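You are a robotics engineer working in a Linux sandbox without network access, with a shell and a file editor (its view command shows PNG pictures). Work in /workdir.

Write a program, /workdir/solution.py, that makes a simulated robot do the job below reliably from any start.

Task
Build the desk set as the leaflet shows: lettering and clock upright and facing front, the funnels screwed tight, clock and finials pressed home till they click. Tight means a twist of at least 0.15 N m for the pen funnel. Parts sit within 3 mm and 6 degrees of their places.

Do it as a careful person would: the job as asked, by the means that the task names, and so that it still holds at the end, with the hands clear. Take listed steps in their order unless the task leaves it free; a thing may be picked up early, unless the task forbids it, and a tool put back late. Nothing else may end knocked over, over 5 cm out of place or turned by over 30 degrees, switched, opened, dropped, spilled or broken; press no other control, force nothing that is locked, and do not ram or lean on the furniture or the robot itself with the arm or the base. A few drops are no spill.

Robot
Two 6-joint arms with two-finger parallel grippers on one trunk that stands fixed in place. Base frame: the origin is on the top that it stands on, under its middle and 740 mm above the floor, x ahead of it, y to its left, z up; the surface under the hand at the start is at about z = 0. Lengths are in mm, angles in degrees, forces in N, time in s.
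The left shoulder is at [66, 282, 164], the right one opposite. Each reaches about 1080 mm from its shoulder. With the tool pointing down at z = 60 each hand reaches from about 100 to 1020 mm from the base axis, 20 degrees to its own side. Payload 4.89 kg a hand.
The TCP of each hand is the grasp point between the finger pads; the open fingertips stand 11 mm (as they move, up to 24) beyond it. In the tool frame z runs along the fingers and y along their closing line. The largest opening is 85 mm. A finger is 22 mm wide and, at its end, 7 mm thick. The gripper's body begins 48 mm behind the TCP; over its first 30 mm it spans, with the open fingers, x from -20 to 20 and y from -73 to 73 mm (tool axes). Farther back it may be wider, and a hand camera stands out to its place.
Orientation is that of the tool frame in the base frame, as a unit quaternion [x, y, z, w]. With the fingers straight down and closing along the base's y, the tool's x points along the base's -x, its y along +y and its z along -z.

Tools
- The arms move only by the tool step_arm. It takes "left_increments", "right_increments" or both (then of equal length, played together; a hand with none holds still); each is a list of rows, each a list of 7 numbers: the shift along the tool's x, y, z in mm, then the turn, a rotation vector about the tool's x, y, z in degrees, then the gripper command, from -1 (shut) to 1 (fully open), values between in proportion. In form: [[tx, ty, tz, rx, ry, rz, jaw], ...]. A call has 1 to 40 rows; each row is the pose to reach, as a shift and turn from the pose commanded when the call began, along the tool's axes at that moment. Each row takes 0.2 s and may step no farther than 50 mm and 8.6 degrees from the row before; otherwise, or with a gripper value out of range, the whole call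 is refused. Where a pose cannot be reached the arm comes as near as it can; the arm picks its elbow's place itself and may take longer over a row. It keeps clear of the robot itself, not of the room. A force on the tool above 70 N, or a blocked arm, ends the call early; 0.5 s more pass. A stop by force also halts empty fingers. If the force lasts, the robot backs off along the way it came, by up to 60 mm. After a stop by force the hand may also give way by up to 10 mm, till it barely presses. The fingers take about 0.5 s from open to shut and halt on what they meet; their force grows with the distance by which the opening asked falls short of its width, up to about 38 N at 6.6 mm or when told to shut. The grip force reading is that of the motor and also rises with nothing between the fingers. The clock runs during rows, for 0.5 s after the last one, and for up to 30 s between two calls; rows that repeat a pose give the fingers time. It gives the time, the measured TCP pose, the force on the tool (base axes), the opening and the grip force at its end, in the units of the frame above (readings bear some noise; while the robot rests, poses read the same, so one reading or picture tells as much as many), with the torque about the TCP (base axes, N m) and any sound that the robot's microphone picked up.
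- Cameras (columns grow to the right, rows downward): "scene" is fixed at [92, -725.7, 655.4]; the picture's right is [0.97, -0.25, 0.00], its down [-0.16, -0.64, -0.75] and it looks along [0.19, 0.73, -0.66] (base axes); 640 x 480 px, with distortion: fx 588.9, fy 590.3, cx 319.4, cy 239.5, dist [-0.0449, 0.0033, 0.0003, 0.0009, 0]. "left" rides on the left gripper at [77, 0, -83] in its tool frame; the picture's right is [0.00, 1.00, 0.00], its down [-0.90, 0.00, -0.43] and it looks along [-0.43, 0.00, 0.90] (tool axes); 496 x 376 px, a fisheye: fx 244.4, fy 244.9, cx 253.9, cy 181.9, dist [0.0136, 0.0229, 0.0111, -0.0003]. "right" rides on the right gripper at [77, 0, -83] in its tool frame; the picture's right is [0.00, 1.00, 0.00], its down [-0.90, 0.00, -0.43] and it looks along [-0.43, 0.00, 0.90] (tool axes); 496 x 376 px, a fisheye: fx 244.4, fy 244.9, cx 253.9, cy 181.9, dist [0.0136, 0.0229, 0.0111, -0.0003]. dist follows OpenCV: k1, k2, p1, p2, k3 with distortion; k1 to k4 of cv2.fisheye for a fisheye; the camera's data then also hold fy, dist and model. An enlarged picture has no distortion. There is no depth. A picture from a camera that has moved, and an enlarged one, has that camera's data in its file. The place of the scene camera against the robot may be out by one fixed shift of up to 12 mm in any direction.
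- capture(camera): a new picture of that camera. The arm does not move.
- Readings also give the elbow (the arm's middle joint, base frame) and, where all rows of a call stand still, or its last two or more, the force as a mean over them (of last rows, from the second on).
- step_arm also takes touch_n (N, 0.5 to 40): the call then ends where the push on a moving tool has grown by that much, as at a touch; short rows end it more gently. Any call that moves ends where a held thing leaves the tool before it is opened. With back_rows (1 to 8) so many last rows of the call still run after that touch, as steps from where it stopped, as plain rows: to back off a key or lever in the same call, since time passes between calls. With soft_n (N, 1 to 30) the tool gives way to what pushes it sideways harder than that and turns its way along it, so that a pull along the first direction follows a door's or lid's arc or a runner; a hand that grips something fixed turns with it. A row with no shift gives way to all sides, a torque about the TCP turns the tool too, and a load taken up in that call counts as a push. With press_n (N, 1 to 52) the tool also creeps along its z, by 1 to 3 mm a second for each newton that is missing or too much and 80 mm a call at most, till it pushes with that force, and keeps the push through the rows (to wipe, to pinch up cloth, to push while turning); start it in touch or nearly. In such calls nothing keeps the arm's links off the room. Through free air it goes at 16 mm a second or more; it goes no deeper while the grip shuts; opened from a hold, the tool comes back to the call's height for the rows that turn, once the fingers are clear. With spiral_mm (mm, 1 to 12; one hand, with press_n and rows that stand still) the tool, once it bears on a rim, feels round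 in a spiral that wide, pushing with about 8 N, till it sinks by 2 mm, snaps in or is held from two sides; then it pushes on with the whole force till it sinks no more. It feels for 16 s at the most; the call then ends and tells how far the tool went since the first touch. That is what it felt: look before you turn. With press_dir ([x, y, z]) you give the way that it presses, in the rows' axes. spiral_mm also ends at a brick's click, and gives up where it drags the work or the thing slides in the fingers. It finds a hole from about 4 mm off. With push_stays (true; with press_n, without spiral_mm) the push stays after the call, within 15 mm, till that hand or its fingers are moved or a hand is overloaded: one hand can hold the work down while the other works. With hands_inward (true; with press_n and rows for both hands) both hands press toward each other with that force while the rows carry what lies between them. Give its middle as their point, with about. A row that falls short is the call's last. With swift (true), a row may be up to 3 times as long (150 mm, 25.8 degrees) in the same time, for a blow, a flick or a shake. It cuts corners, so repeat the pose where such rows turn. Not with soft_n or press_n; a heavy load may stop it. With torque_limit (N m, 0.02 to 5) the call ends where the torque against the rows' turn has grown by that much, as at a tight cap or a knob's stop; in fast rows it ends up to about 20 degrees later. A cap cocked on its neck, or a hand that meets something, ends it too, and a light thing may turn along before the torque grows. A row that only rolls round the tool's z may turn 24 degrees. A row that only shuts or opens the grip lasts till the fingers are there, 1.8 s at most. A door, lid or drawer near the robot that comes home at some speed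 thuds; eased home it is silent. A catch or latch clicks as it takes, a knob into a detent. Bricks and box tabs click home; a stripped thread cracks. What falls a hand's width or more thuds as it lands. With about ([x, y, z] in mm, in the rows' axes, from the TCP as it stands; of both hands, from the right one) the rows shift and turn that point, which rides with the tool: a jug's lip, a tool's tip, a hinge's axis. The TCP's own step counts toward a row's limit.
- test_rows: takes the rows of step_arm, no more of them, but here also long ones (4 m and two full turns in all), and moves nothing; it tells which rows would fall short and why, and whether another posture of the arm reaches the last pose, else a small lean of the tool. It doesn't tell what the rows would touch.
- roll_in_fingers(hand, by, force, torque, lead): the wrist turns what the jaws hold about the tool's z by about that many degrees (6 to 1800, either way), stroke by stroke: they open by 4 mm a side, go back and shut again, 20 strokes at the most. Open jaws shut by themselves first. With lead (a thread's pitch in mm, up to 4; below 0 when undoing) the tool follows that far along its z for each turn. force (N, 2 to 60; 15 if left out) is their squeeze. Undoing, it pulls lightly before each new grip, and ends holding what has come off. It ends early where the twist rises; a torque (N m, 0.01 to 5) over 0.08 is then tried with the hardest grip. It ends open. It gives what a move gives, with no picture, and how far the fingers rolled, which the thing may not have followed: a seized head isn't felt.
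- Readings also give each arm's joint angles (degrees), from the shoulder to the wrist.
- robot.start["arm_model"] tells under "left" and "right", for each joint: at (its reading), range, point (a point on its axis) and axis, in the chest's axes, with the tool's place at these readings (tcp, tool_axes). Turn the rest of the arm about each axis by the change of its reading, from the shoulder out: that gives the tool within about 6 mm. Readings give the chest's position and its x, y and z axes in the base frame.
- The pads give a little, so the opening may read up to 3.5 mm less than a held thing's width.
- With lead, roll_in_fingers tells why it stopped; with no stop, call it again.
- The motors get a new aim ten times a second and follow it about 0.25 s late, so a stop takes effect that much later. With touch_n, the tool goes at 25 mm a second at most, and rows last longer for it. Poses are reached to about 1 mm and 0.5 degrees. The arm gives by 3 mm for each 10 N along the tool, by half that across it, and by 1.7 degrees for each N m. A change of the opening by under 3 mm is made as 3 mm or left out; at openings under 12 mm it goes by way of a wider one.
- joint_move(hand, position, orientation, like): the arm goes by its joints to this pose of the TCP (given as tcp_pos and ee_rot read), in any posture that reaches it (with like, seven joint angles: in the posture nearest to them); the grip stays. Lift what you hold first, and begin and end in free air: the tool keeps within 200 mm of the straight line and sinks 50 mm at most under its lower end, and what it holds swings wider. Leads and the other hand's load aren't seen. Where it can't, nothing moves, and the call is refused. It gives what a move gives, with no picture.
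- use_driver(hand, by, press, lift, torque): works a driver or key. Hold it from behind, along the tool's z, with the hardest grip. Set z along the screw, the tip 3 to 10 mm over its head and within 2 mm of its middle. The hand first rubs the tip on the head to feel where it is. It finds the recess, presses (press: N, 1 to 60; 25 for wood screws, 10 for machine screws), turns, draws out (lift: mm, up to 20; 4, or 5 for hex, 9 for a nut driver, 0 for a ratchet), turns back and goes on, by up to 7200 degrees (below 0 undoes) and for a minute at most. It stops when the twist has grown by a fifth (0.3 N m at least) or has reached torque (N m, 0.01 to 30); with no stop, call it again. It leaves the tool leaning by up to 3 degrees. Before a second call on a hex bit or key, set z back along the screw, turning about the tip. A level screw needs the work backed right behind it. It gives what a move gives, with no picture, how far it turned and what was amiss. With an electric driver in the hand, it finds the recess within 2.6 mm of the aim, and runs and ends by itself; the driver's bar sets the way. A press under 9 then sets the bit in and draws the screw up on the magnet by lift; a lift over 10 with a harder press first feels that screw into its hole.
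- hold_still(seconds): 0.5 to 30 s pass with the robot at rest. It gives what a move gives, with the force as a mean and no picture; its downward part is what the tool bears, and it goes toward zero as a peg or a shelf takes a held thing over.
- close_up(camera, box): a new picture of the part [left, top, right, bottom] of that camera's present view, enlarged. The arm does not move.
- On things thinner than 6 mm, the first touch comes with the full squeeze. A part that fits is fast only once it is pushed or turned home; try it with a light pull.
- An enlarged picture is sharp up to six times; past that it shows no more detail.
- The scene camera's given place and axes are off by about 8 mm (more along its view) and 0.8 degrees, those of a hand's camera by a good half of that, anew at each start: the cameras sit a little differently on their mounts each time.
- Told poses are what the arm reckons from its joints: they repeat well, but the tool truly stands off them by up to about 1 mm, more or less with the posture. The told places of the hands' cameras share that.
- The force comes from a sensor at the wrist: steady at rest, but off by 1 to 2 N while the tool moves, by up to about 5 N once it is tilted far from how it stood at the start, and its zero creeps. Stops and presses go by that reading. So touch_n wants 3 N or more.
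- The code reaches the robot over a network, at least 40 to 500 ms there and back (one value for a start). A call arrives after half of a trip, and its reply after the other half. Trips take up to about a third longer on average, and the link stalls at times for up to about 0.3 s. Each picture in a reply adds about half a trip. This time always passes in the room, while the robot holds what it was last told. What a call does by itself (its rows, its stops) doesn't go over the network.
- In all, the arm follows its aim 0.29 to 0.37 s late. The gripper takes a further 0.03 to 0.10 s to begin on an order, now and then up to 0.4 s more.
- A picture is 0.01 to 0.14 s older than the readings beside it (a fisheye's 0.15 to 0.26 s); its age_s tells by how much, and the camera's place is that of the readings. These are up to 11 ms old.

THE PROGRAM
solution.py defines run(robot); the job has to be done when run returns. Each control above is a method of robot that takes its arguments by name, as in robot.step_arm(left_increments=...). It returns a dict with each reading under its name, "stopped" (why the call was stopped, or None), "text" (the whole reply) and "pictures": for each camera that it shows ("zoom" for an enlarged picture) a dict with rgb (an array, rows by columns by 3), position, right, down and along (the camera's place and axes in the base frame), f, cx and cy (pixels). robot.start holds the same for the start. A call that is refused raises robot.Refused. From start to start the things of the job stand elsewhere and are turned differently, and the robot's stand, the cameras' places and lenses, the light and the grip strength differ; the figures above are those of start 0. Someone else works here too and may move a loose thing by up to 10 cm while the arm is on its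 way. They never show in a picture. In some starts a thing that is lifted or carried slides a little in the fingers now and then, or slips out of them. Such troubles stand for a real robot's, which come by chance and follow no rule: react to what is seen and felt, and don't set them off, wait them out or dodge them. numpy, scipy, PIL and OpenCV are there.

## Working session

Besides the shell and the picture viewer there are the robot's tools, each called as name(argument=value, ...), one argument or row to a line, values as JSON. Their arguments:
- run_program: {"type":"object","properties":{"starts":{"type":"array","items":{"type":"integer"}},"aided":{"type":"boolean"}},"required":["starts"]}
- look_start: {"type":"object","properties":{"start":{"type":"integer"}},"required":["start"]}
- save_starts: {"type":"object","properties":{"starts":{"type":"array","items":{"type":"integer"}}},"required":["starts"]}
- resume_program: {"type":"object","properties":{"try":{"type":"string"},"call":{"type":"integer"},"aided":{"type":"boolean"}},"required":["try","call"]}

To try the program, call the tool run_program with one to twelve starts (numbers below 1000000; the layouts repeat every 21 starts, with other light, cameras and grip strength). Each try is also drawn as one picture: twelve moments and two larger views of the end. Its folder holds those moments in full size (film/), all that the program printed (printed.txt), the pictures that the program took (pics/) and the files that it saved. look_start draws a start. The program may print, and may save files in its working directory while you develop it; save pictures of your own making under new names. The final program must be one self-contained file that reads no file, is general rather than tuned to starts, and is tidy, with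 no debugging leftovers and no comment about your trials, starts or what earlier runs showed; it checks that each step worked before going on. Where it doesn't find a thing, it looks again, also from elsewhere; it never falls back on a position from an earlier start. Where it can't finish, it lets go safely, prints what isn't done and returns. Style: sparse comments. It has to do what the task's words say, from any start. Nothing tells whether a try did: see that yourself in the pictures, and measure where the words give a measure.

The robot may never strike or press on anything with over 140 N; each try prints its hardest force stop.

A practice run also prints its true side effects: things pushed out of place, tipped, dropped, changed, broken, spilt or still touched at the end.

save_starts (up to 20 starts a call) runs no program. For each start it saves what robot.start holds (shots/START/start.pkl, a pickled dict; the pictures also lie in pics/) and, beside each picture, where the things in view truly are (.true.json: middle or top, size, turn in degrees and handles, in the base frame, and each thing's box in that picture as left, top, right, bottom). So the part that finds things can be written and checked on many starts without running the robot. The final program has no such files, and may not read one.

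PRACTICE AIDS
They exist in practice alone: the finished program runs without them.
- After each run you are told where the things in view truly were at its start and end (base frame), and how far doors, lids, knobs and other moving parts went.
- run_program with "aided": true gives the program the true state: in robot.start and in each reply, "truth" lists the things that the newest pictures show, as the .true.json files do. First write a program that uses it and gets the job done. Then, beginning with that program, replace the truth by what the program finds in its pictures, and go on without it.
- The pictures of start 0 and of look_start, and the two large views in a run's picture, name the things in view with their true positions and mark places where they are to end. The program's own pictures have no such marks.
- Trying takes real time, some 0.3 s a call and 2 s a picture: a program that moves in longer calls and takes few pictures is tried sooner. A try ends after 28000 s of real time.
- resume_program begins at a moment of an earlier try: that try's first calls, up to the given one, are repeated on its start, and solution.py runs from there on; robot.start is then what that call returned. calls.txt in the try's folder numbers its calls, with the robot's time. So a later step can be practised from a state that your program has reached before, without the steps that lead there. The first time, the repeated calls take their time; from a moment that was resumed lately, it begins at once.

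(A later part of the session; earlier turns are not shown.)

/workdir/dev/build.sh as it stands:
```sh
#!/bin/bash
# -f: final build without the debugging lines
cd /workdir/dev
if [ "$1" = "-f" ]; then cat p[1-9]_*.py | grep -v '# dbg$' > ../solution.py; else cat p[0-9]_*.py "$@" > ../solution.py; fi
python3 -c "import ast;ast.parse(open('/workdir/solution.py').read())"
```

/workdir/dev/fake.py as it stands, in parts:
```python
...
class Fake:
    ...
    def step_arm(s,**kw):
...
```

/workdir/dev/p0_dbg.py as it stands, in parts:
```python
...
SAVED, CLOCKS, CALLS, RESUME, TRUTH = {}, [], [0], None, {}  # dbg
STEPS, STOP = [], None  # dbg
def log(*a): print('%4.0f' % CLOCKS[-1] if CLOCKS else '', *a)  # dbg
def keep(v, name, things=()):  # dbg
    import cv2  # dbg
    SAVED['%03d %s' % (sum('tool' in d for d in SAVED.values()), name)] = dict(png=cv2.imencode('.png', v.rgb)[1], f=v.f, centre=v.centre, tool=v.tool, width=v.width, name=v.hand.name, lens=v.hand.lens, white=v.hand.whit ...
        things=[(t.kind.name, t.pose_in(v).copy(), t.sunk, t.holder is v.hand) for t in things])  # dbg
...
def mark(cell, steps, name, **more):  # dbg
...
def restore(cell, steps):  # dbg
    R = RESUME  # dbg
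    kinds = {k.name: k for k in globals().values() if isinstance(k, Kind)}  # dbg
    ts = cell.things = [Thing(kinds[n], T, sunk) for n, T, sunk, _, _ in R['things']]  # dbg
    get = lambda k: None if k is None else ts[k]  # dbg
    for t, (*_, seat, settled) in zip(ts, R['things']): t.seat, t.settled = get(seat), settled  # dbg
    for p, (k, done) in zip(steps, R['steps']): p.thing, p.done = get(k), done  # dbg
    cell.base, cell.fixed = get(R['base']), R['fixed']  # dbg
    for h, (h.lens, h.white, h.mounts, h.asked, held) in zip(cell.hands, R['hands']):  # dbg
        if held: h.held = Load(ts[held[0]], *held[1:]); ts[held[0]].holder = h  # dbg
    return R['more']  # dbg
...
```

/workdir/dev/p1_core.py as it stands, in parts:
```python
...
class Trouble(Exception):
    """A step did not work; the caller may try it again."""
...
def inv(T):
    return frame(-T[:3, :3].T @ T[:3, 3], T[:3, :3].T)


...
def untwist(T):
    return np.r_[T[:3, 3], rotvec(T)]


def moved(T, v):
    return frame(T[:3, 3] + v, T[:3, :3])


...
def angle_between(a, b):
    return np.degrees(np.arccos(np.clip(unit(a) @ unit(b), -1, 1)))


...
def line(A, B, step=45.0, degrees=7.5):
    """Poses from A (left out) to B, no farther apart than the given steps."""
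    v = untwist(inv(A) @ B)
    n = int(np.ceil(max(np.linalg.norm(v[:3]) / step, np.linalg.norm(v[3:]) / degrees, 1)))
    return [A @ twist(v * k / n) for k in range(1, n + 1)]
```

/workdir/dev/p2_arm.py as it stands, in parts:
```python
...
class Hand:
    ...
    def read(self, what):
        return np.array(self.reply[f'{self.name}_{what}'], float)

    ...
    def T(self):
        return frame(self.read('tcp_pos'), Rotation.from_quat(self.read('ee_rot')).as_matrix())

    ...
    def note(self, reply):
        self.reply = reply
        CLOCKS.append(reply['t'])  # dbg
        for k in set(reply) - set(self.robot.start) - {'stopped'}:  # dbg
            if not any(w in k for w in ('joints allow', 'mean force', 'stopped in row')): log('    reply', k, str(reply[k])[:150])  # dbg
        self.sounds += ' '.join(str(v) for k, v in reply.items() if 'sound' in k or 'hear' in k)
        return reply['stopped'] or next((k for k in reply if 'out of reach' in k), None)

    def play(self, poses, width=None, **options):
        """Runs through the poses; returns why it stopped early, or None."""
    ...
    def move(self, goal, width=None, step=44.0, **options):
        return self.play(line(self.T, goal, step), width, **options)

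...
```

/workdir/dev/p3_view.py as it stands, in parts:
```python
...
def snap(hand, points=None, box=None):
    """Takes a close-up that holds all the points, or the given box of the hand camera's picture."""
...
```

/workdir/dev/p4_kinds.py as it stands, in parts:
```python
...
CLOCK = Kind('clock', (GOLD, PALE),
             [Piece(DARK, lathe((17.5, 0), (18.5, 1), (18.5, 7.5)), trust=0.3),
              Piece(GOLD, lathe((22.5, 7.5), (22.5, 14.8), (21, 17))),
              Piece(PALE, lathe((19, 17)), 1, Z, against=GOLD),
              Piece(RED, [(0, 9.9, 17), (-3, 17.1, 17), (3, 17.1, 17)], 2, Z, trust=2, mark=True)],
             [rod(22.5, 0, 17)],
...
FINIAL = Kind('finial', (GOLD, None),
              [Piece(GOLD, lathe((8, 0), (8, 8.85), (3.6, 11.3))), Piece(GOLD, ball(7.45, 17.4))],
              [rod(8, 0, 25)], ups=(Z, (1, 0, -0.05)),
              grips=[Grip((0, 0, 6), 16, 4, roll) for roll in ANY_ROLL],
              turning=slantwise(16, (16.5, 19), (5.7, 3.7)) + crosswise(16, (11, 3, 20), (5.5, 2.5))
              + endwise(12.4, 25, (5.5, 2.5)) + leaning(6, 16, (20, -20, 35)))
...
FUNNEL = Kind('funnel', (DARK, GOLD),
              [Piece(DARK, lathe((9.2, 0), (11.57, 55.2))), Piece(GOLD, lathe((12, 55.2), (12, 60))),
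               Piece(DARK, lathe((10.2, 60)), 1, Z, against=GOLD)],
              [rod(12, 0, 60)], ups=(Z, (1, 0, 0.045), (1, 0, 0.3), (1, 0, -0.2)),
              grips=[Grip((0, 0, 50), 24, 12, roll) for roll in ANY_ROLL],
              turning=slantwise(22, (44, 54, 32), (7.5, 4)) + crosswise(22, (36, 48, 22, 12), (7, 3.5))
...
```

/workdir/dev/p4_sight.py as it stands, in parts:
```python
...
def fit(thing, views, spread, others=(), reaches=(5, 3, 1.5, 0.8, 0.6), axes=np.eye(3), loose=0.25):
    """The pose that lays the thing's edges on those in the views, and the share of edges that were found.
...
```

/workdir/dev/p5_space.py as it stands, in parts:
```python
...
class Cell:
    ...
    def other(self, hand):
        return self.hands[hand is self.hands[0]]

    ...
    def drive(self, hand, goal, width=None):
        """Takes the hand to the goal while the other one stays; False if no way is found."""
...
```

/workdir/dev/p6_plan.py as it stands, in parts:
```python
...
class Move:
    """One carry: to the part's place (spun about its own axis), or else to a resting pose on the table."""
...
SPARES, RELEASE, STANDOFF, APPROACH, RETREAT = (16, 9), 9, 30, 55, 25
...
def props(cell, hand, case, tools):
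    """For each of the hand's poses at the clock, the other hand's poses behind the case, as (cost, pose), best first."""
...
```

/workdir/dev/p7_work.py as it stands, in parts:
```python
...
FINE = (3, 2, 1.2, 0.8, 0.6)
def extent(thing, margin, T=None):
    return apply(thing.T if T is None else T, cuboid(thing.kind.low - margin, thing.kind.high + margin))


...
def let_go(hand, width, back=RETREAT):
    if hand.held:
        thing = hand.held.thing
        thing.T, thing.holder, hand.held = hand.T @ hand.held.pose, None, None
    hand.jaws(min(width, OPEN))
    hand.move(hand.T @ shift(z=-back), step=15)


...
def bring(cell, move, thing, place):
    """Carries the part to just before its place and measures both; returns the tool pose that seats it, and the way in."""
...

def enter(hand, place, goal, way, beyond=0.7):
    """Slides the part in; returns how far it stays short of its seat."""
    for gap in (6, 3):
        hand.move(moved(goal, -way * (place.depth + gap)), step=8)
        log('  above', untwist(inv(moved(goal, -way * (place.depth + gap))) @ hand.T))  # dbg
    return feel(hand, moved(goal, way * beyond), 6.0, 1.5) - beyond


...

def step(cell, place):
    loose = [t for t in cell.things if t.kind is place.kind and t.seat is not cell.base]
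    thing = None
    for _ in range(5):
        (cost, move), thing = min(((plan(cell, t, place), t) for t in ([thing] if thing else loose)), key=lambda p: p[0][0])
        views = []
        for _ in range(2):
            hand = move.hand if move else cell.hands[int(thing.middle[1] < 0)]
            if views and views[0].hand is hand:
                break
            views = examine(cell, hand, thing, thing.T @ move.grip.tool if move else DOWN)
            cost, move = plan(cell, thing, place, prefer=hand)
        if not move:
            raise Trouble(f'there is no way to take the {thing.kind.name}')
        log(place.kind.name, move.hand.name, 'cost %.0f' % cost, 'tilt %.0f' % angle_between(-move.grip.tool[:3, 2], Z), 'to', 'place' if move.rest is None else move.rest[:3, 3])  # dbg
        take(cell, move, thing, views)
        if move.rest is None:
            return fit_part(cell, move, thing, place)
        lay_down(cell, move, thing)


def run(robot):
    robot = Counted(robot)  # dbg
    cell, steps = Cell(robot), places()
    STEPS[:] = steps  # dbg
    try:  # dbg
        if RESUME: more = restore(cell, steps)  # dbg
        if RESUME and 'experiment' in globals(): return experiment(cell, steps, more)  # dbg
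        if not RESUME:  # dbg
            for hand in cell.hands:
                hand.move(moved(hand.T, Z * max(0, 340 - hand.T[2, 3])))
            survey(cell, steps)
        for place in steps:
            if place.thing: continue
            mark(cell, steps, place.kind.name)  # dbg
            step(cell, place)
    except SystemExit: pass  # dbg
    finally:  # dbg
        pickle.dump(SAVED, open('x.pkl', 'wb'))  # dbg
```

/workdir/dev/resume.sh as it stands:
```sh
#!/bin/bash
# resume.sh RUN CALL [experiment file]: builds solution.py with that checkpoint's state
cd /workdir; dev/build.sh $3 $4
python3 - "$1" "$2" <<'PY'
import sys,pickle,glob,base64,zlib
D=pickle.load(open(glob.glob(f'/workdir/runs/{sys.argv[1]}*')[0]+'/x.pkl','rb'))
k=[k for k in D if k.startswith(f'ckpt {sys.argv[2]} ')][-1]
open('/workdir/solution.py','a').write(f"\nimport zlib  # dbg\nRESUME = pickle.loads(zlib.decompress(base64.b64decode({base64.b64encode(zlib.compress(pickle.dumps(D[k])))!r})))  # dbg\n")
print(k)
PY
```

```bash
cd /workdir; cat dev/p5_space.py dev/p6_plan.py
```

```text
# ---------------------------------------------------------------- keeping clear

PARKS = [np.array([a, -38, 100, 62, 90, 0], float) for a in (-20, 20, 60, 95, -60)]
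BODY_GAP, TRUNK_GAP, ARM_GAP = 25.0, 13.0, 28.0
LEVERS = np.array([9, 9, 7, 5, 4.5, 1.8])
TRAVEL_GAP = 15.0
UNSEEN = [block((-300, -900, 0), (430, 900, 160)), block((430, -900, 0), (900, 900, 270))]


def arm_beads(hand, q, width=OPEN):
    gripper = np.vstack([PALM, finger_beads(width)[::6]])
    return np.concatenate([hand.arm.links(q), carried(hand.arm.pose(q), gripper)], -2)


class Space:
    """Judges stacks of poses of one hand against the room, the trunk and both arms."""

    def __init__(self, hand, blocks, others):
        self.arm, self.blocks, self.others = hand.arm, blocks, others

    def gaps(self, q, T, width, load):
        links, palm, near = self.arm.links(q), carried(T, PALM), finger_beads(width)
        near = carried(T, near if load is None else np.vstack([near, load]))
        room = np.minimum(block_gap(self.blocks, near) - 0.4,
                          block_gap(self.blocks, np.concatenate([palm, links[:, 15:]], 1)) - 6)
        gripper = np.concatenate([palm, near[:, near[0, :, 3] > 5][:, ::2]], 1)
        moving = np.concatenate([gripper, links[:, 6:]], 1)
        own = [block_gap(TRUNK, moving) - TRUNK_GAP,
               gap_between(np.concatenate([gripper, links[:, WRIST]], 1), links[:, UPPER]) - BODY_GAP,
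               gap_between(gripper, links[:, FORE]) - BODY_GAP,
               np.max([gap_between(moving, other) for other in self.others], 0) - ARM_GAP]
        return room, np.min(own, 0)

    def slack(self, poses, width, load=None):
        """The spare distance at each pose; below zero a pose is not to be used."""
        T = np.reshape(poses, (-1, 4, 4))
        q = self.arm.joints(T)
        least = np.full(len(T), -99.0)
        reached = np.flatnonzero(~np.isnan(q[:, 0]))
        for k in range(0, len(reached), 200):
            some = reached[k:k + 200]
            least[some] = np.minimum(*self.gaps(q[some], T[some], width, load))
        return least.reshape(np.shape(poses)[:-2])

    def swing(self, qa, qb, step):
        return np.linspace(qa, qb, int(np.linalg.norm((qb - qa) * LEVERS) / step) + 2)

    def route(self, start, goal, width, load=None):
        """A clear way from start to goal as a list of poses, or None. It rises first if it leads far."""
        ends = np.array([start, goal])
        q_ends = self.arm.joints(ends)
        if np.isnan(q_ends).any():
            return None
        room_ends, own_ends = self.gaps(q_ends, ends, width, load)

        def clear(q):
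            if np.isnan(q).any():
                return False
            away = np.linalg.norm((q[:, None] - q_ends) * LEVERS, axis=2)
            room, own = self.gaps(q, self.arm.pose(q), width, load)
            wanted = np.minimum(np.minimum(room_ends, 3) - 1 + 0.06 * away, TRAVEL_GAP).min(1)
            return np.all(room >= wanted) and np.all(own >= np.minimum(own_ends - 2 + 0.03 * away, 0).min(1))

        def joined(qa, qb):
            return clear(self.swing(qa, qb, 25))

        def raised(T, height):
            q = self.arm.joints(np.array([T] + line(T, moved(T, Z * max(0, height - T[2, 3])), 20)))
            return list(q[::2]) + [q[-1]] if clear(q) else None

        span = np.linalg.norm((q_ends[0] - q_ends[1]) * LEVERS)
        stops = None
        for height in (0, 150, 210, 270, 340) if span < 330 else (210, 270, 150, 340, 0):
            out, back = raised(start, height), raised(goal, height)
            if out and back and joined(out[-1], back[-1]):
                stops = out + back[::-1]
                break
        if stops is None:
            out, back = (next(filter(None, (raised(T, h) for h in (270, 210, 150))), [q]) for T, q in zip(ends, q_ends))
            middle = search(out[-1], back[-1], joined)
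            if middle is None:
                return None
            stops = out + middle + back[::-1]
        fine = np.concatenate([self.arm.pose(self.swing(a, b, 8)) for a, b in zip(stops, stops[1:])])
        way = [start]
        for here, ahead in zip(fine, fine[1:]):
            if len(line(way[-1], ahead, 46)) > 1:
                way.append(here)
        return way[1:] + [goal]


def search(qa, qb, joined):
    """Stops between two postures, found by growing a tree from each; None if the trees don't meet."""
    draw = np.random.default_rng(0)
    trees = [[qa]], [[qb]]

    def nearest(tree, q):
        return min(tree, key=lambda branch: np.linalg.norm((branch[-1] - q) * LEVERS))

    for k in range(500):
        aim = qa + (qb - qa) * draw.random() + draw.normal(0, [25, 22, 25, 30, 18, 50]) + [0, -5, -12, -15, 0, 0]
        aim = np.clip(aim, JOINT_RANGE[:, 0] + 3, JOINT_RANGE[:, 1] - 3)
        branch = nearest(trees[k % 2], aim)
        q = branch[-1] + (aim - branch[-1]) * min(1, draw.uniform(60, 400) / np.linalg.norm((aim - branch[-1]) * LEVERS))
        if not joined(branch[-1], q):
            continue
        trees[k % 2].append(branch + [q])
        other = nearest(trees[1 - k % 2], q)
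        if joined(q, other[-1]):
            path = (branch + [q] + other[::-1])[::1 - 2 * (k % 2)]
            stops = [path.pop(0)]
            while path:
                skip = next(i for i in range(len(path) - 1, -1, -1) if i == 0 or joined(stops[-1], path[i]))
                stops, path = stops + [path[skip]], path[skip + 1:]
            return stops
    return None


class Cell:
    """Both hands and what is known to stand round them."""

    def __init__(self, robot):
        self.robot = robot
        self.hands = [Hand(robot, 'left'), Hand(robot, 'right')]
        self.base, self.things, self.fixed = None, [], UNSEEN

    def other(self, hand):
        return self.hands[hand is self.hands[0]]

    def space(self, hand, without=(), as_it_is=False):
        """Unless it is taken as it is, the idle arm may be in whichever parking pose suits."""
        skip = list(without) + [h.held.thing for h in self.hands if h.held]
        blocks = [TABLE] + self.fixed + [b for t in self.things if t not in skip for b in t.blocks()]
        idle = self.other(hand)
        return Space(hand, blocks, [arm_beads(idle, idle.q, idle.width)] if as_it_is else [arm_beads(idle, q) for q in PARKS[::2] + PARKS[3:4]])

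    def drive(self, hand, goal, width=None):
        """Takes the hand to the goal while the other one stays; False if no way is found."""
        load = hand.held.beads() if hand.held else None
        span = hand.held.width if hand.held else hand.asked if width is None else width
        way = self.space(hand, as_it_is=True).route(hand.T, goal, span, load)
        if way is None:
            return False
        why = hand.play(way, width)
        if why:
            raise Trouble(f'the {hand.name} hand was stopped on its way: {why}')
        return True

    def travel(self, hand, goal, width=None, then=()):
        """Takes the hand to the goal, first parking the other arm clear of it and of the poses that follow."""
        idle = self.other(hand)
        postures = hand.arm.joints(np.array([goal, *then]))
        if np.isnan(postures).any():
            raise Trouble('a pose is out of reach')
        mine = arm_beads(hand, postures).reshape(-1, 4)

        def room(q):
            return min(gap_between(mine, arm_beads(idle, q)), 70)

        if idle.T[2, 3] > 400 and room(idle.q) >= min(50, max(map(room, PARKS)) - 3) and self.drive(hand, goal, width):
            return
        for again in (False, True):
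            for q in sorted(PARKS, key=room, reverse=True)[:3]:
                if room(q) > ARM_GAP - 3 and self.drive(idle, idle.arm.pose(q)) and self.drive(hand, goal, width):
                    return
            if not again:
                any(self.drive(hand, hand.arm.pose(q)) for q in PARKS[:2])
        raise Trouble(f'no clear way for the {hand.name} hand')


# ---------------------------------------------------------------- choosing hands and grips

class Place:
    """Where a part belongs on the base, on which earlier parts it rests, and how deep it goes in along its way."""

    def __init__(self, kind, pose, depth, hosts=(), way=-Z, sunk=TOP):
        self.kind, self.pose, self.depth, self.hosts, self.way, self.sunk = kind, pose, depth, hosts, way, sunk
        self.standoff = depth + (STANDOFF if way[2] else 8)
        self.thing, self.done = None, False

    def goal(self, base):
        """The part's pose as its hosts stand now."""
        if len(self.hosts) == 2:
            a, b = (apply(host.thing.T, (5, 0, 52)) for host in self.hosts)
            return upright((a + b) / 2 - self.depth * Z, np.degrees(np.arctan2(*(b - a)[1::-1])))
        if self.hosts:
            host = self.hosts[0]
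            mouth = apply(inv(host.pose), self.pose[:3, 3] - self.depth * self.way)
            if self.kind.round and self.way[2]:
                return moved(base.T @ self.pose, apply(host.thing.T, mouth) - apply(base.T @ host.pose, mouth))
            return host.thing.T @ inv(host.pose) @ self.pose
        return base.T @ self.pose


def places():
    """The leaflet's steps, in their order."""
    case = Place(CASE, shift(*CASE_AT, TOP - 10), 10)
    clock = Place(CLOCK, case.pose @ shift(0, -3.5, 60) @ turn(X, 90), 7.5, [case], Y)
    pillars = [Place(PILLAR, upright((*at, TOP - 12), 180 * (at[0] > 0)), 12) for at in PILLARS_AT]
    sign = Place(SIGN, shift(0, PILLARS_AT[0][1], TOP + 6), 34, pillars)
    finials = [Place(FINIAL, pillar.pose @ shift(z=52), 6, [pillar]) for pillar in pillars]
    rosettes = [Place(ROSETTE, shift(*at, TOP), STUD_TOP - TOP) for at in STUDS_AT]
    funnels = [Place(FUNNEL, shift(*at, TOP + 9), STUD_TOP - TOP - 9) for at in STUDS_AT]
    pens = [Place(PEN, funnel.pose @ shift(z=12), 48, [funnel], sunk=TOP + 69) for funnel in funnels]
    return [case, clock, *pillars, sign, *finials, *rosettes, *funnels, *pens]


class Load:
    def __init__(self, thing, pose, width):
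        self.thing, self.pose, self.width = thing, pose, width

    def beads(self):
        return carried(self.pose, self.thing.kind.beads)


class Move:
    """One carry: to the part's place (spun about its own axis), or else to a resting pose on the table."""

    def __init__(self, hand, grip, spare, spin=np.eye(4), rest=None):
        self.hand, self.grip, self.spare, self.spin, self.rest = hand, grip, spare, spin, rest


SPARES, RELEASE, STANDOFF, APPROACH, RETREAT = (16, 9), 9, 30, 55, 25


def shifted(poses, offsets):
    """Each pose with each of the offsets added to its position."""
    poses = np.repeat(poses[:, None], len(offsets), 1)
    poses[..., :3, 3] += offsets
    return poses


def effort(space, tools, width, spare, out, back=RETREAT):
    """How awkward it is to take or leave a part at each tool pose; infinite where it can't be done."""
    cost = np.full(len(tools), np.inf)
    some = np.flatnonzero(space.slack(tools, width + spare) > 0)
    if len(some):
        backs = space.slack(tools[some, None] @ np.array([shift(z=-d) for d in (10, back / 2, back)]), min(width + spare, OPEN))
        lifts = space.slack(shifted(tools[some], np.outer((0, 0.5, 1), out)), width)
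        q = space.arm.joints(tools[some])
        limit = np.minimum(q - JOINT_RANGE[:, 0], JOINT_RANGE[:, 1] - q).min(1)
        strain = np.maximum(0, 14 - backs[:, -1]) + np.maximum(0, 20 - limit) / 2
        cost[some] = np.where(np.minimum(backs.min(1), lifts.min(1)) > 0, strain, np.inf)
    return cost


def way_out(thing):
    """The lift that frees a part from where it stands."""
    if thing.sunk > thing.T[2, 3]:
        return thing.T[:3, 2] * (thing.sunk - thing.T[2, 3] + STANDOFF)
    return Z * (STANDOFF + 10)


def takes(space, thing, grips):
    """The grips by which a hand can take the thing, as (cost, grip, spare opening)."""
    best = {}
    for width, (k, spare) in itertools.product({g.width for g in grips}, enumerate(SPARES)):
        some = [g for g in grips if g.width == width and g not in best and (thing.T @ g.tool)[2, 2] < -0.3]
        if some:
            costs = effort(space, thing.T @ np.array([g.tool for g in some]), width, spare, way_out(thing), APPROACH)
            best.update({g: (cost + g.cost + 6 * k, g, spare) for cost, g in zip(costs, some) if cost < np.inf})
    return list(best.values())


def fittings(space, place, base):
    """For each grip with which a hand can fit the part: the costs and the spins about the part's axis."""
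    goal, out = place.goal(base), -base.T[:3, :3] @ place.way * place.standoff
    spins = np.array([turn(Z, a) for a in ANY_ROLL] if place.kind.round and place.way[2] else [np.eye(4)])
    found, alike = {}, {}
    for grip in place.kind.grips:
        roll = turn(Z, yaw_of(grip.tool @ turn(Z, 90))) if len(spins) > 1 else np.eye(4)
        key = np.round(inv(roll) @ grip.tool, 2).tobytes().replace(np.float64(-0.0).tobytes(), np.float64(0).tobytes())
        if key not in alike:
            alike[key] = effort(space, goal @ spins @ inv(roll) @ grip.tool, grip.width, RELEASE, out)
        if alike[key].min() < np.inf:
            found[grip] = alike[key], spins @ inv(roll)
    return found


def prop_poses():
    """Poses, in the case's frame, at which shut fingers touch its back, and how far from the clock's axis they do."""
    fingers, poses, misses = finger_beads(0), [], []
    leans = [(0, 0), *itertools.product(range(-90, 91, 30), (12, 25, 40, 55))]
    for (x, z), (side, tilt), roll in itertools.product(((0, 60), (0, 80), (13, 80), (-13, 80)), leans, range(0, 360, 45)):
        T = shift(x, 0, z) @ turn(Z, side) @ turn(X, -tilt) @ DOWN @ turn(Z, roll) @ shift(z=3 - tip(0))
        behind = carried(T, fingers)
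        behind = behind[(np.abs(behind[:, 0]) < 29 + behind[:, 3]) & (behind[:, 2] < 89 + behind[:, 3])]
        x, y, z, radius = behind[np.argmin(behind[:, 1] - behind[:, 3])]
        if abs(x) < 22:
            poses.append(moved(T, Y * (11 + radius - y)))
            misses.append(np.hypot(2 * x, z - 60))
    return np.array(poses), np.array(misses)


def props(cell, hand, case, tools):
    """For each of the hand's poses at the clock, the other hand's poses behind the case, as (cost, pose), best first."""
    helper = cell.other(hand)
    poses, misses = prop_poses()
    poses, back = case.T @ poses, case.T[:3, 1]
    slack = cell.space(helper, [case]).slack(shifted(poses, np.outer((0, 3), back)), 0).min(1)
    poses, slack, misses = poses[slack > 0], slack[slack > 0], misses[slack > 0]
    q = helper.arm.joints(poses)
    limit = np.minimum(q - JOINT_RANGE[:, 0], JOINT_RANGE[:, 1] - q).min(1)
    strain = np.maximum(0, 12 - slack) + np.maximum(0, 20 - limit) / 2 + 5 * (1 + poses[:, :3, 2] @ back) + misses / 5
    found, arms = [], arm_beads(helper, q, 0)
    for tool in tools:
        gaps = gap_between(arms, arm_beads(hand, hand.arm.joints(tool), 45)) - ARM_GAP if len(poses) else slack
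        costs = strain + np.maximum(0, 10 - gaps)
        found.append([(costs[k], poses[k]) for k in np.argsort(costs) if gaps[k] > 1])
    return found


def free_spots(cell, thing):
    """Bare places on the table, the roomiest near the thing first."""
    spots = np.array([(x, y, 20.0, 0) for x in range(130, 520, 26) for y in range(-420, 421, 26)])
    blocks = TRUNK + [b for t in cell.things if t is not thing for b in t.blocks()] + [rod(110, 0, 200, *h.arm.foot[:2] * h.arm.mirror[:2]) for h in cell.hands]
    room = block_gap(blocks, spots[:, None], 90.0) - thing.kind.radius / 2
    order = np.argsort(0.12 * np.linalg.norm(spots[:, :2] - thing.middle[:2], axis=1) - room)
    chosen = []
    for spot in spots[order][room[order] > 22, :3] * [1, 1, 0]:
        if all(np.linalg.norm(spot - other) > 45 for other in chosen):
            chosen.append(spot)
    return chosen[:14]


def can_lay(rest, grip):
    tool = rest @ grip.tool
    return tool[2, 2] < -0.3 and block_gap([TABLE], carried(tool, PALM)) > 6.5 and \
        block_gap([TABLE], carried(tool, finger_beads(grip.width))) > 0.45


def plan(cell, thing, place, shunned=(), prefer=None):
    """The next carry that brings the thing to its place or nearer to that, with its cost; None if there is none."""
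    kind = thing.kind
    spaces = {hand: cell.space(hand, [thing]) for hand in cell.hands}
    fits = {hand: fittings(space, place, cell.base) for hand, space in spaces.items()}

    for hand in cell.hands if kind is CLOCK else ():
        grips = list(fits[hand])
        backings = props(cell, hand, place.hosts[0].thing, [place.goal(cell.base) @ grip.tool for grip in grips])
        fits[hand] = {g: (fits[hand][g][0] + found[0][0], fits[hand][g][1]) for g, found in zip(grips, backings) if found}

    def swing(hand, A, B):
        return np.linalg.norm((hand.arm.joints(A) - hand.arm.joints(B)) * LEVERS, axis=-1) / 150

    def dislike(hand, grip):
        return 40 * shunned.count((hand, grip)) + 12 * (prefer not in (None, hand))

    def direct(part):
        moves = []
        for hand in cell.hands:
            for cost, grip, spare in takes(spaces[hand], part, list(fits[hand])):
                costs, spins = fits[hand][grip]
                costs = costs + np.nan_to_num(swing(hand, part.T @ grip.tool, place.goal(cell.base) @ spins @ grip.tool))
                cost += dislike(hand, grip) * (part is thing) + np.linalg.norm(part.middle - hand.arm.foot * hand.arm.mirror) / 200
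                moves.append((cost + costs.min(), Move(hand, grip, spare, spins[costs.argmin()])))
        return min(moves, key=lambda m: m[0], default=(np.inf, None))

    def turnable(part):
        slanting = [g for g in kind.turning + kind.grips if can_lay(np.eye(4), g)]
        return min([cost for hand in cell.hands for cost, _, _ in takes(spaces[hand], part, slanting)], default=np.inf), None

    best = direct(thing)
    if best[0] < 45:
        return best
    holds = [(hand, *take) for hand in cell.hands for take in takes(spaces[hand], thing, kind.turning + kind.grips)]
    holds.sort(key=lambda hold: hold[1] + dislike(hold[0], hold[2]))
    ready = [rest for rest in kind.rests if rest[2, 2] > 0.999] or kind.rests
    lying = [rest for rest in kind.rests if abs(rest[2, 2]) < 0.1][:1]
    for rests, onward in (ready, direct), (lying, turnable):
        for spot in free_spots(cell, thing) if rests else ():
            poses = np.array([upright(spot, yaw) @ rests[0] for yaw in range(0, 360, 20)])
            ways = []
            for hand, cost, grip, spare in [hold for hold in holds if can_lay(rests[0], hold[2])][:6]:
                costs = effort(spaces[hand], poses @ grip.tool, grip.width, RELEASE, STANDOFF * Z)
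                costs += cost + dislike(hand, grip) + np.nan_to_num(swing(hand, thing.T @ grip.tool, poses @ grip.tool))
                ways += [(c, k, Move(hand, grip, spare, rest=poses[k])) for k, c in enumerate(costs) if c < np.inf]
            after = {}
            for cost, k, move in sorted(ways, key=lambda w: w[0]):
                if k not in after and len(after) < (2 if kind.round and kind is not CLOCK and onward is direct else 9):
                    after[k] = onward(Thing(kind, poses[k]))[0]
                    best = min(best, (cost + after[k], move), key=lambda b: b[0])
            if best[0] < 35:
                break
        if best[1]:
            return best[0] + (50 if onward is direct else 100), best[1]
    return best
```

```bash
cd /workdir; ls runs
```

```text
002_start1
003_start3
004_start3
005_start3
006_start3
007_start3
008_start3
009_start3
010_start3
011_start13
011_start3
012_start13
012_start3
013_start12
013_start16
013_start17
013_start5
013_start7
013_start8
014_start16
014_start17
015_start3
016_start3
017_start3
018_start3
019_start3
020_start3
```

```bash
cd /workdir; cat dev/ed.py; python3 - <<'EOF'
import re
s=open('dev/p7_work.py').read()
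a=s.index('def enter(hand'); b=s.index('def step(cell')
new='''def short_of(hand, goal, way):
    return (goal[:3, 3] - hand.T[:3, 3]) @ way


def approach(hand, place, goal, way):
    """Brings the part to 2 mm before its mouth; returns the push that the sensor reads there in free air."""
    for gap in (6, 2):
        why = hand.move(moved(goal, -way * (place.depth + gap)), step=8)
        log('  above', untwist(inv(moved(goal, -way * (place.depth + gap))) @ hand.T))  # dbg
        if why:
            raise Trouble(f'the hand was stopped before the seat: {why}')
    return -hand.read('force') @ way


def push(hand, way, newtons, rows=8, **options):
    return hand.play([hand.T] * rows, press_n=float(max(newtons, 1)), press_dir=(way @ hand.T[:3, :3]).tolist(), **options)


def slide_in(hand, place, goal, way, newtons=8.0):
    """Lets the part slide to its seat under a light push that gives way sideways."""
    tare, before = approach(hand, place, goal, way), np.inf
    while 1.5 < short_of(hand, goal, way) < before - 1:
        before = short_of(hand, goal, way)
        why = push(hand, way, tare + newtons, int(5 + before / 3), soft_n=1)
        log('  slid', why, 'short %.2f' % short_of(hand, goal, way), untwist(inv(goal) @ hand.T), 'F', hand.read('force'), hand.sounds)  # dbg
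    return tare


def together(cell, shifts):
    """Shifts both hands at once, slowly."""
    n, rows = int(max(map(np.linalg.norm, shifts.values())) / 0.6) + 1, {}
    for hand, v in shifts.items():
        rows.update(hand.rows([moved(hand.T, v * min(k / n, 1)) for k in range(1, n + 3)], hand.asked))
    reply = cell.robot.step_arm(**rows)
    for hand in shifts:
        hand.note(reply)


def press_clock(cell, hand, place, goal, way):
    """The other hand backs the case while this one presses the clock till it clicks."""
    helper = cell.other(hand)
    backings = props(cell, hand, place.hosts[0].thing, [goal])[0]
    prop = next((pose for _, pose in backings[:6] if cell.drive(helper, moved(pose, 3 * way + 30 * Z), 0)), None)
    if prop is None or helper.move(moved(prop, 3 * way), step=6, touch_n=5):
        raise Trouble('the other hand does not get behind the clock case')
    tare = approach(hand, place, goal, way)
    hand.play(line(hand.T, moved(goal, -0.5 * way), 1.0), soft_n=1, touch_n=8)
    helper.move(moved(prop, -3 * way), step=0.8, touch_n=4)
    strokes = 0
    while not hand.sounds and strokes < 12 and -hand.read('force') @ way < tare + 36:
        together(cell, {hand: 1.5 * way, helper: -1.2 * way})
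        strokes += 1
        log('  squeeze', 'short %.2f' % short_of(hand, goal, way), -hand.read('force') @ way - tare, helper.read('force') @ way, hand.sounds)  # dbg
    together(cell, {hand: -1.4 * strokes * way, helper: 1.3 * strokes * way})
    log('  eased', 'short %.2f' % short_of(hand, goal, way), -hand.read('force') @ way - tare, helper.read('force') @ way)  # dbg
    helper.play([moved(helper.T, 4 * way), moved(helper.T, 5 * way + 15 * Z), moved(helper.T, 5 * way + 45 * Z)])
    if not hand.sounds:
        raise Trouble('the clock did not click')


def press_finial(cell, hand, place, goal, way):
    tare = slide_in(hand, place, goal, way)
    for newtons in (18, 28, 40):
        if not hand.sounds:
            why = push(hand, way, tare + newtons)
            log('  press', newtons, why, untwist(inv(goal) @ hand.T), hand.read('force'), hand.sounds)  # dbg
    if not hand.sounds:
        raise Trouble('the finial did not click')


def screw_funnel(cell, hand, place, goal, way):
    tare = slide_in(hand, place, goal, way, 5)
    for _ in range(3):
        hand.note(cell.robot.roll_in_fingers(hand=hand.name, by=1800, force=30, torque=0.25, lead=1.0))
        log('  roll', untwist(inv(goal) @ hand.T), hand.reply['text'][-500:])  # dbg
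        if hand.reply['stopped']:
            break


def set_in(cell, hand, place, goal, way):
    slide_in(hand, place, goal, way)
    if short_of(hand, goal, way) > 2.5:
        raise Trouble(f'the {place.kind.name} does not go in')


def verify(cell, hand, place):
    thing = place.thing
    view = snap(hand, extent(thing, 10))
    goal = place.goal(cell.base)
    thing.T, share = fit(thing, [view], (1, 1, 2, 2, 2, 3), cell.things, FINE)
    keep(view, f'{thing.kind.name} done', cell.things)  # dbg
    log('  verify', thing.T[:3, 3] - goal[:3, 3], 'tilt %.1f' % angle_between(thing.T[:3, 2], goal[:3, 2]), 'share %.2f' % share)  # dbg


def fit_part(cell, move, thing, place):
    hand, kind = move.hand, thing.kind
    mark(cell, STEPS, 'held ' + kind.name, hand=hand.name, grip=kind.grips.index(move.grip), spin=move.spin)  # dbg
    goal, way = bring(cell, move, thing, place)
    mark(cell, STEPS, 'near ' + kind.name, hand=hand.name, grip=kind.grips.index(move.grip), spin=move.spin)  # dbg
    if STOP == kind.name: raise SystemExit  # dbg
    hand.sounds = ''
    {CLOCK: press_clock, FINIAL: press_finial, FUNNEL: screw_funnel}.get(kind, set_in)(cell, hand, place, goal, way)
    let_go(hand, move.grip.width + RELEASE)
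    thing.sunk, thing.seat, place.thing = place.sunk, cell.base, thing
    verify(cell, hand, place)


'''
s=s[:a]+new+s[b:]
s=s.replace("""        if not RESUME:  # dbg
""","""        if RESUME and more:  # dbg
            hand = cell.hands[more['hand'] == 'right']; thing = hand.held.thing  # dbg
            fit_part(cell, Move(hand, thing.kind.grips[more['grip']], 9, more['spin']), thing, next(p for p in steps if not p.thing))  # dbg
        if not RESUME:  # dbg
""")
open('dev/p7_work.py','w').write(s)
s=open('dev/p0_dbg.py').read()
s=s.replace("t.seat, t.settled = get(seat), settled  # dbg","t.seat, t.settled, t.oriented = get(seat), settled, seat == R['base']  # dbg")
s=s.replace("ts[held[0]].holder = h  # dbg","ts[held[0]].holder = h; ts[held[0]].oriented = True  # dbg")
open('dev/p0_dbg.py','w').write(s)
EOF
dev/resume.sh 017 162
```

```text
def sub(path, a, b, n=1):
    path='/workdir/dev/'+path if not path.startswith('/') else path
    s=open(path).read(); assert a in s, (path,a); open(path,'w').write(s.replace(a,b) if n==0 else s.replace(a,b,n))
ckpt 162 held clock
```

resume_program(
  try="017_start3",
  call=162,
)

```text
start 3: the program crashed; ended at 520 s after 91 calls; force stops 0; side effects: desk plate is still touched; picture: runs/021_start3/film.png
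truly, at the start (base frame, mm): marble base middle [135.0, -31.0, 20.0], turned 86.0 degrees; brass rosette middle [448.0, -121.0, 5.0], turned 38.0 degrees; desk pen middle [350.0, 237.0, 81.0], turned -98.0 degrees; slotted pillar middle [202.0, 260.0, 51.0], turned -98.0 degrees; brass rosette middle [265.0, -367.0, 5.0], turned 14.0 degrees; desk pen middle [344.0, 183.0, 81.0], turned -98.0 degrees; slotted pillar middle [194.0, 204.0, 51.0], turned 172.0 degrees; engraved sign middle [272.0, 222.0, 41.0], turned -98.0 degrees; clock case middle [271.0, 67.0, 11.0], turned 5.0 degrees; pen funnel middle [384.0, -207.0, 42.0], turned -90.0 degrees; ball finial middle [259.0, -210.0, 19.0], turned 22.0 degrees; pen funnel middle [384.0, -263.0, 42.0], turned -90.0 degrees; ball finial middle [244.0, -263.0, 25.0], turned -90.0 degrees; clock insert middle [386.0, 68.0, 9.0], turned 61.0 degrees; desk set leaflet middle [614.0, 36.0, 133.0], turned -93.0 degrees; trim board middle [314.0, -235.0, 11.0], turned -90.0 degrees
truly, at the end (base frame, mm): marble base middle [135.0, -31.0, 20.0], turned 86.0 degrees; brass rosette middle [448.0, -121.0, 5.0], turned 38.0 degrees; desk pen middle [350.0, 237.0, 81.0], turned -98.0 degrees; slotted pillar middle [172.0, 14.0, 39.0], turned -94.0 degrees; brass rosette middle [265.0, -367.0, 5.0], turned 14.0 degrees; desk pen middle [345.0, 183.0, 81.0], turned -98.0 degrees; slotted pillar middle [166.0, -81.0, 39.0], turned 86.0 degrees; engraved sign middle [169.0, -33.0, 52.0], turned 87.0 degrees; clock case middle [109.0, -29.0, 56.0], turned 87.0 degrees; pen funnel middle [384.0, -207.0, 42.0], turned -90.0 degrees; ball finial middle [259.0, -210.0, 19.0], turned 22.0 degrees; pen funnel middle [384.0,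 -263.0, 42.0], turned -90.0 degrees; ball finial middle [244.0, -263.0, 25.0], turned -90.0 degrees; clock insert middle [120.0, -30.0, 72.0], turned 87.0 degrees; trim board middle [314.0, -235.0, 11.0], turned -90.0 degrees; desk set rack middle [272.0, 222.0, 18.0], turned -98.0 degrees
e [ 0.05 -0.09  0.23  0.04  0.06 -0.2 ]
 463   slid None short 2.67 [ 0.5   0.81 -2.67 -0.12  0.23  0.37] F [-0.4  0.  -0.6] 
 465   slid None short -0.73 [ 0.9   0.58  0.73 -0.05 -0.02  0.29] F [-0.5  1.5  5.7] 
 468   verify [-0.56 -4.27 -0.43] tilt 4.9 share 0.71
 468 ckpt 230 sign
 475   examined sign right [0.91] [-0.01  0.12  0.26]
 475   marks [4.71 3.6 ]
 475   at [272.75 222.11  41.31] axis [-0.01 -0.    1.  ] yaw -97.8 share 0.99 False
 475 sign right cost 7 tilt 0 to place
 480   pre-grasp [ 0.1  -0.3  -0.07 -0.02 -0.   -0.  ] share 1.00
 484   feel None left -0.09 off [ 0.19  0.54  0.09 -0.34  0.05  0.02] F [-0.3 -0.2  0.3] 
 486   width 2.0 18.6 F [ 0.1 -0.1  0.6]
 488 ckpt 240 held sign
 497   seat pillar [ 1.06 -0.5   0.11 -0.38 -1.03  0.96] share 0.81
 497   seat pillar [ 0.66  0.34  0.04 -0.37  0.12 -0.7 ] share 0.79
 498   seat pillar [ 0.78  0.6   0.1   0.73 -1.   -0.8 ] share 0.80
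 498   seat pillar [-1.16 -0.52 -0.12 -0.68  0.91  0.64] share 0.85
 498 ckpt 245 near sign
 500   above [ 0.08  0.12 -0.77  0.    0.11  0.22]
 502   above [-0.02  0.22  0.83  0.09  0.19  0.22]
 506   slid None short 29.37 [ -1.43  -0.05 -29.37  -0.66   2.31   0.14] F [-1.  -0.7  5.4] 
 509   slid None short 24.17 [ -2.67  -0.78 -24.17  -0.66   2.32   0.22] F [-0.3 -0.8  4.8] 
 512   slid None short 18.97 [ -3.54  -0.13 -18.97  -0.34   2.3    0.14] F [-1.  -0.1  5.8] 
 515   slid None short 14.07 [ -3.58  -0.73 -14.07  -0.34   2.14   0.14] F [-0.3  3.6  1.9] 
 518   slid None short 5.77 [-2.47 -0.49 -5.77 -0.26  2.06  0.14] F [-0.5  2.7  5.4] 
 520   slid None short 5.37 [-2.17 -0.41 -5.37 -0.27  1.74  0.14] F [-0.4 -0.3  5.8] 
Traceback (most recent call last):
  File "solution.py", line 1932, in run
    step(cell, place)
    ~~~~^^^^^^^^^^^^^
  File "solution.py", line 1911, in step
    return fit_part(cell, move, thing, place)
  File "solution.py", line 1888, in fit_part
    {CLOCK: press_clock, FINIAL: press_finial, FUNNEL: screw_funnel}.get(kind, set_in)(cell, hand, place, goal, way)
    ~~~~~~~~~~~~~~~~~~~~~~~~~~~~~~~~~~~~~~~~~~~~~~~~~~~~~~~~~~~~~~~~~~~~~~~~~~~~~~~~~~^^^^^^^^^^^^^^^^^^^^^^^^^^^^^^
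  File "solution.py", line 1869, in set_in
    raise Trouble(f'the {place.kind.name} does not go in')
<run_path>.Trouble: the sign does not go in
```

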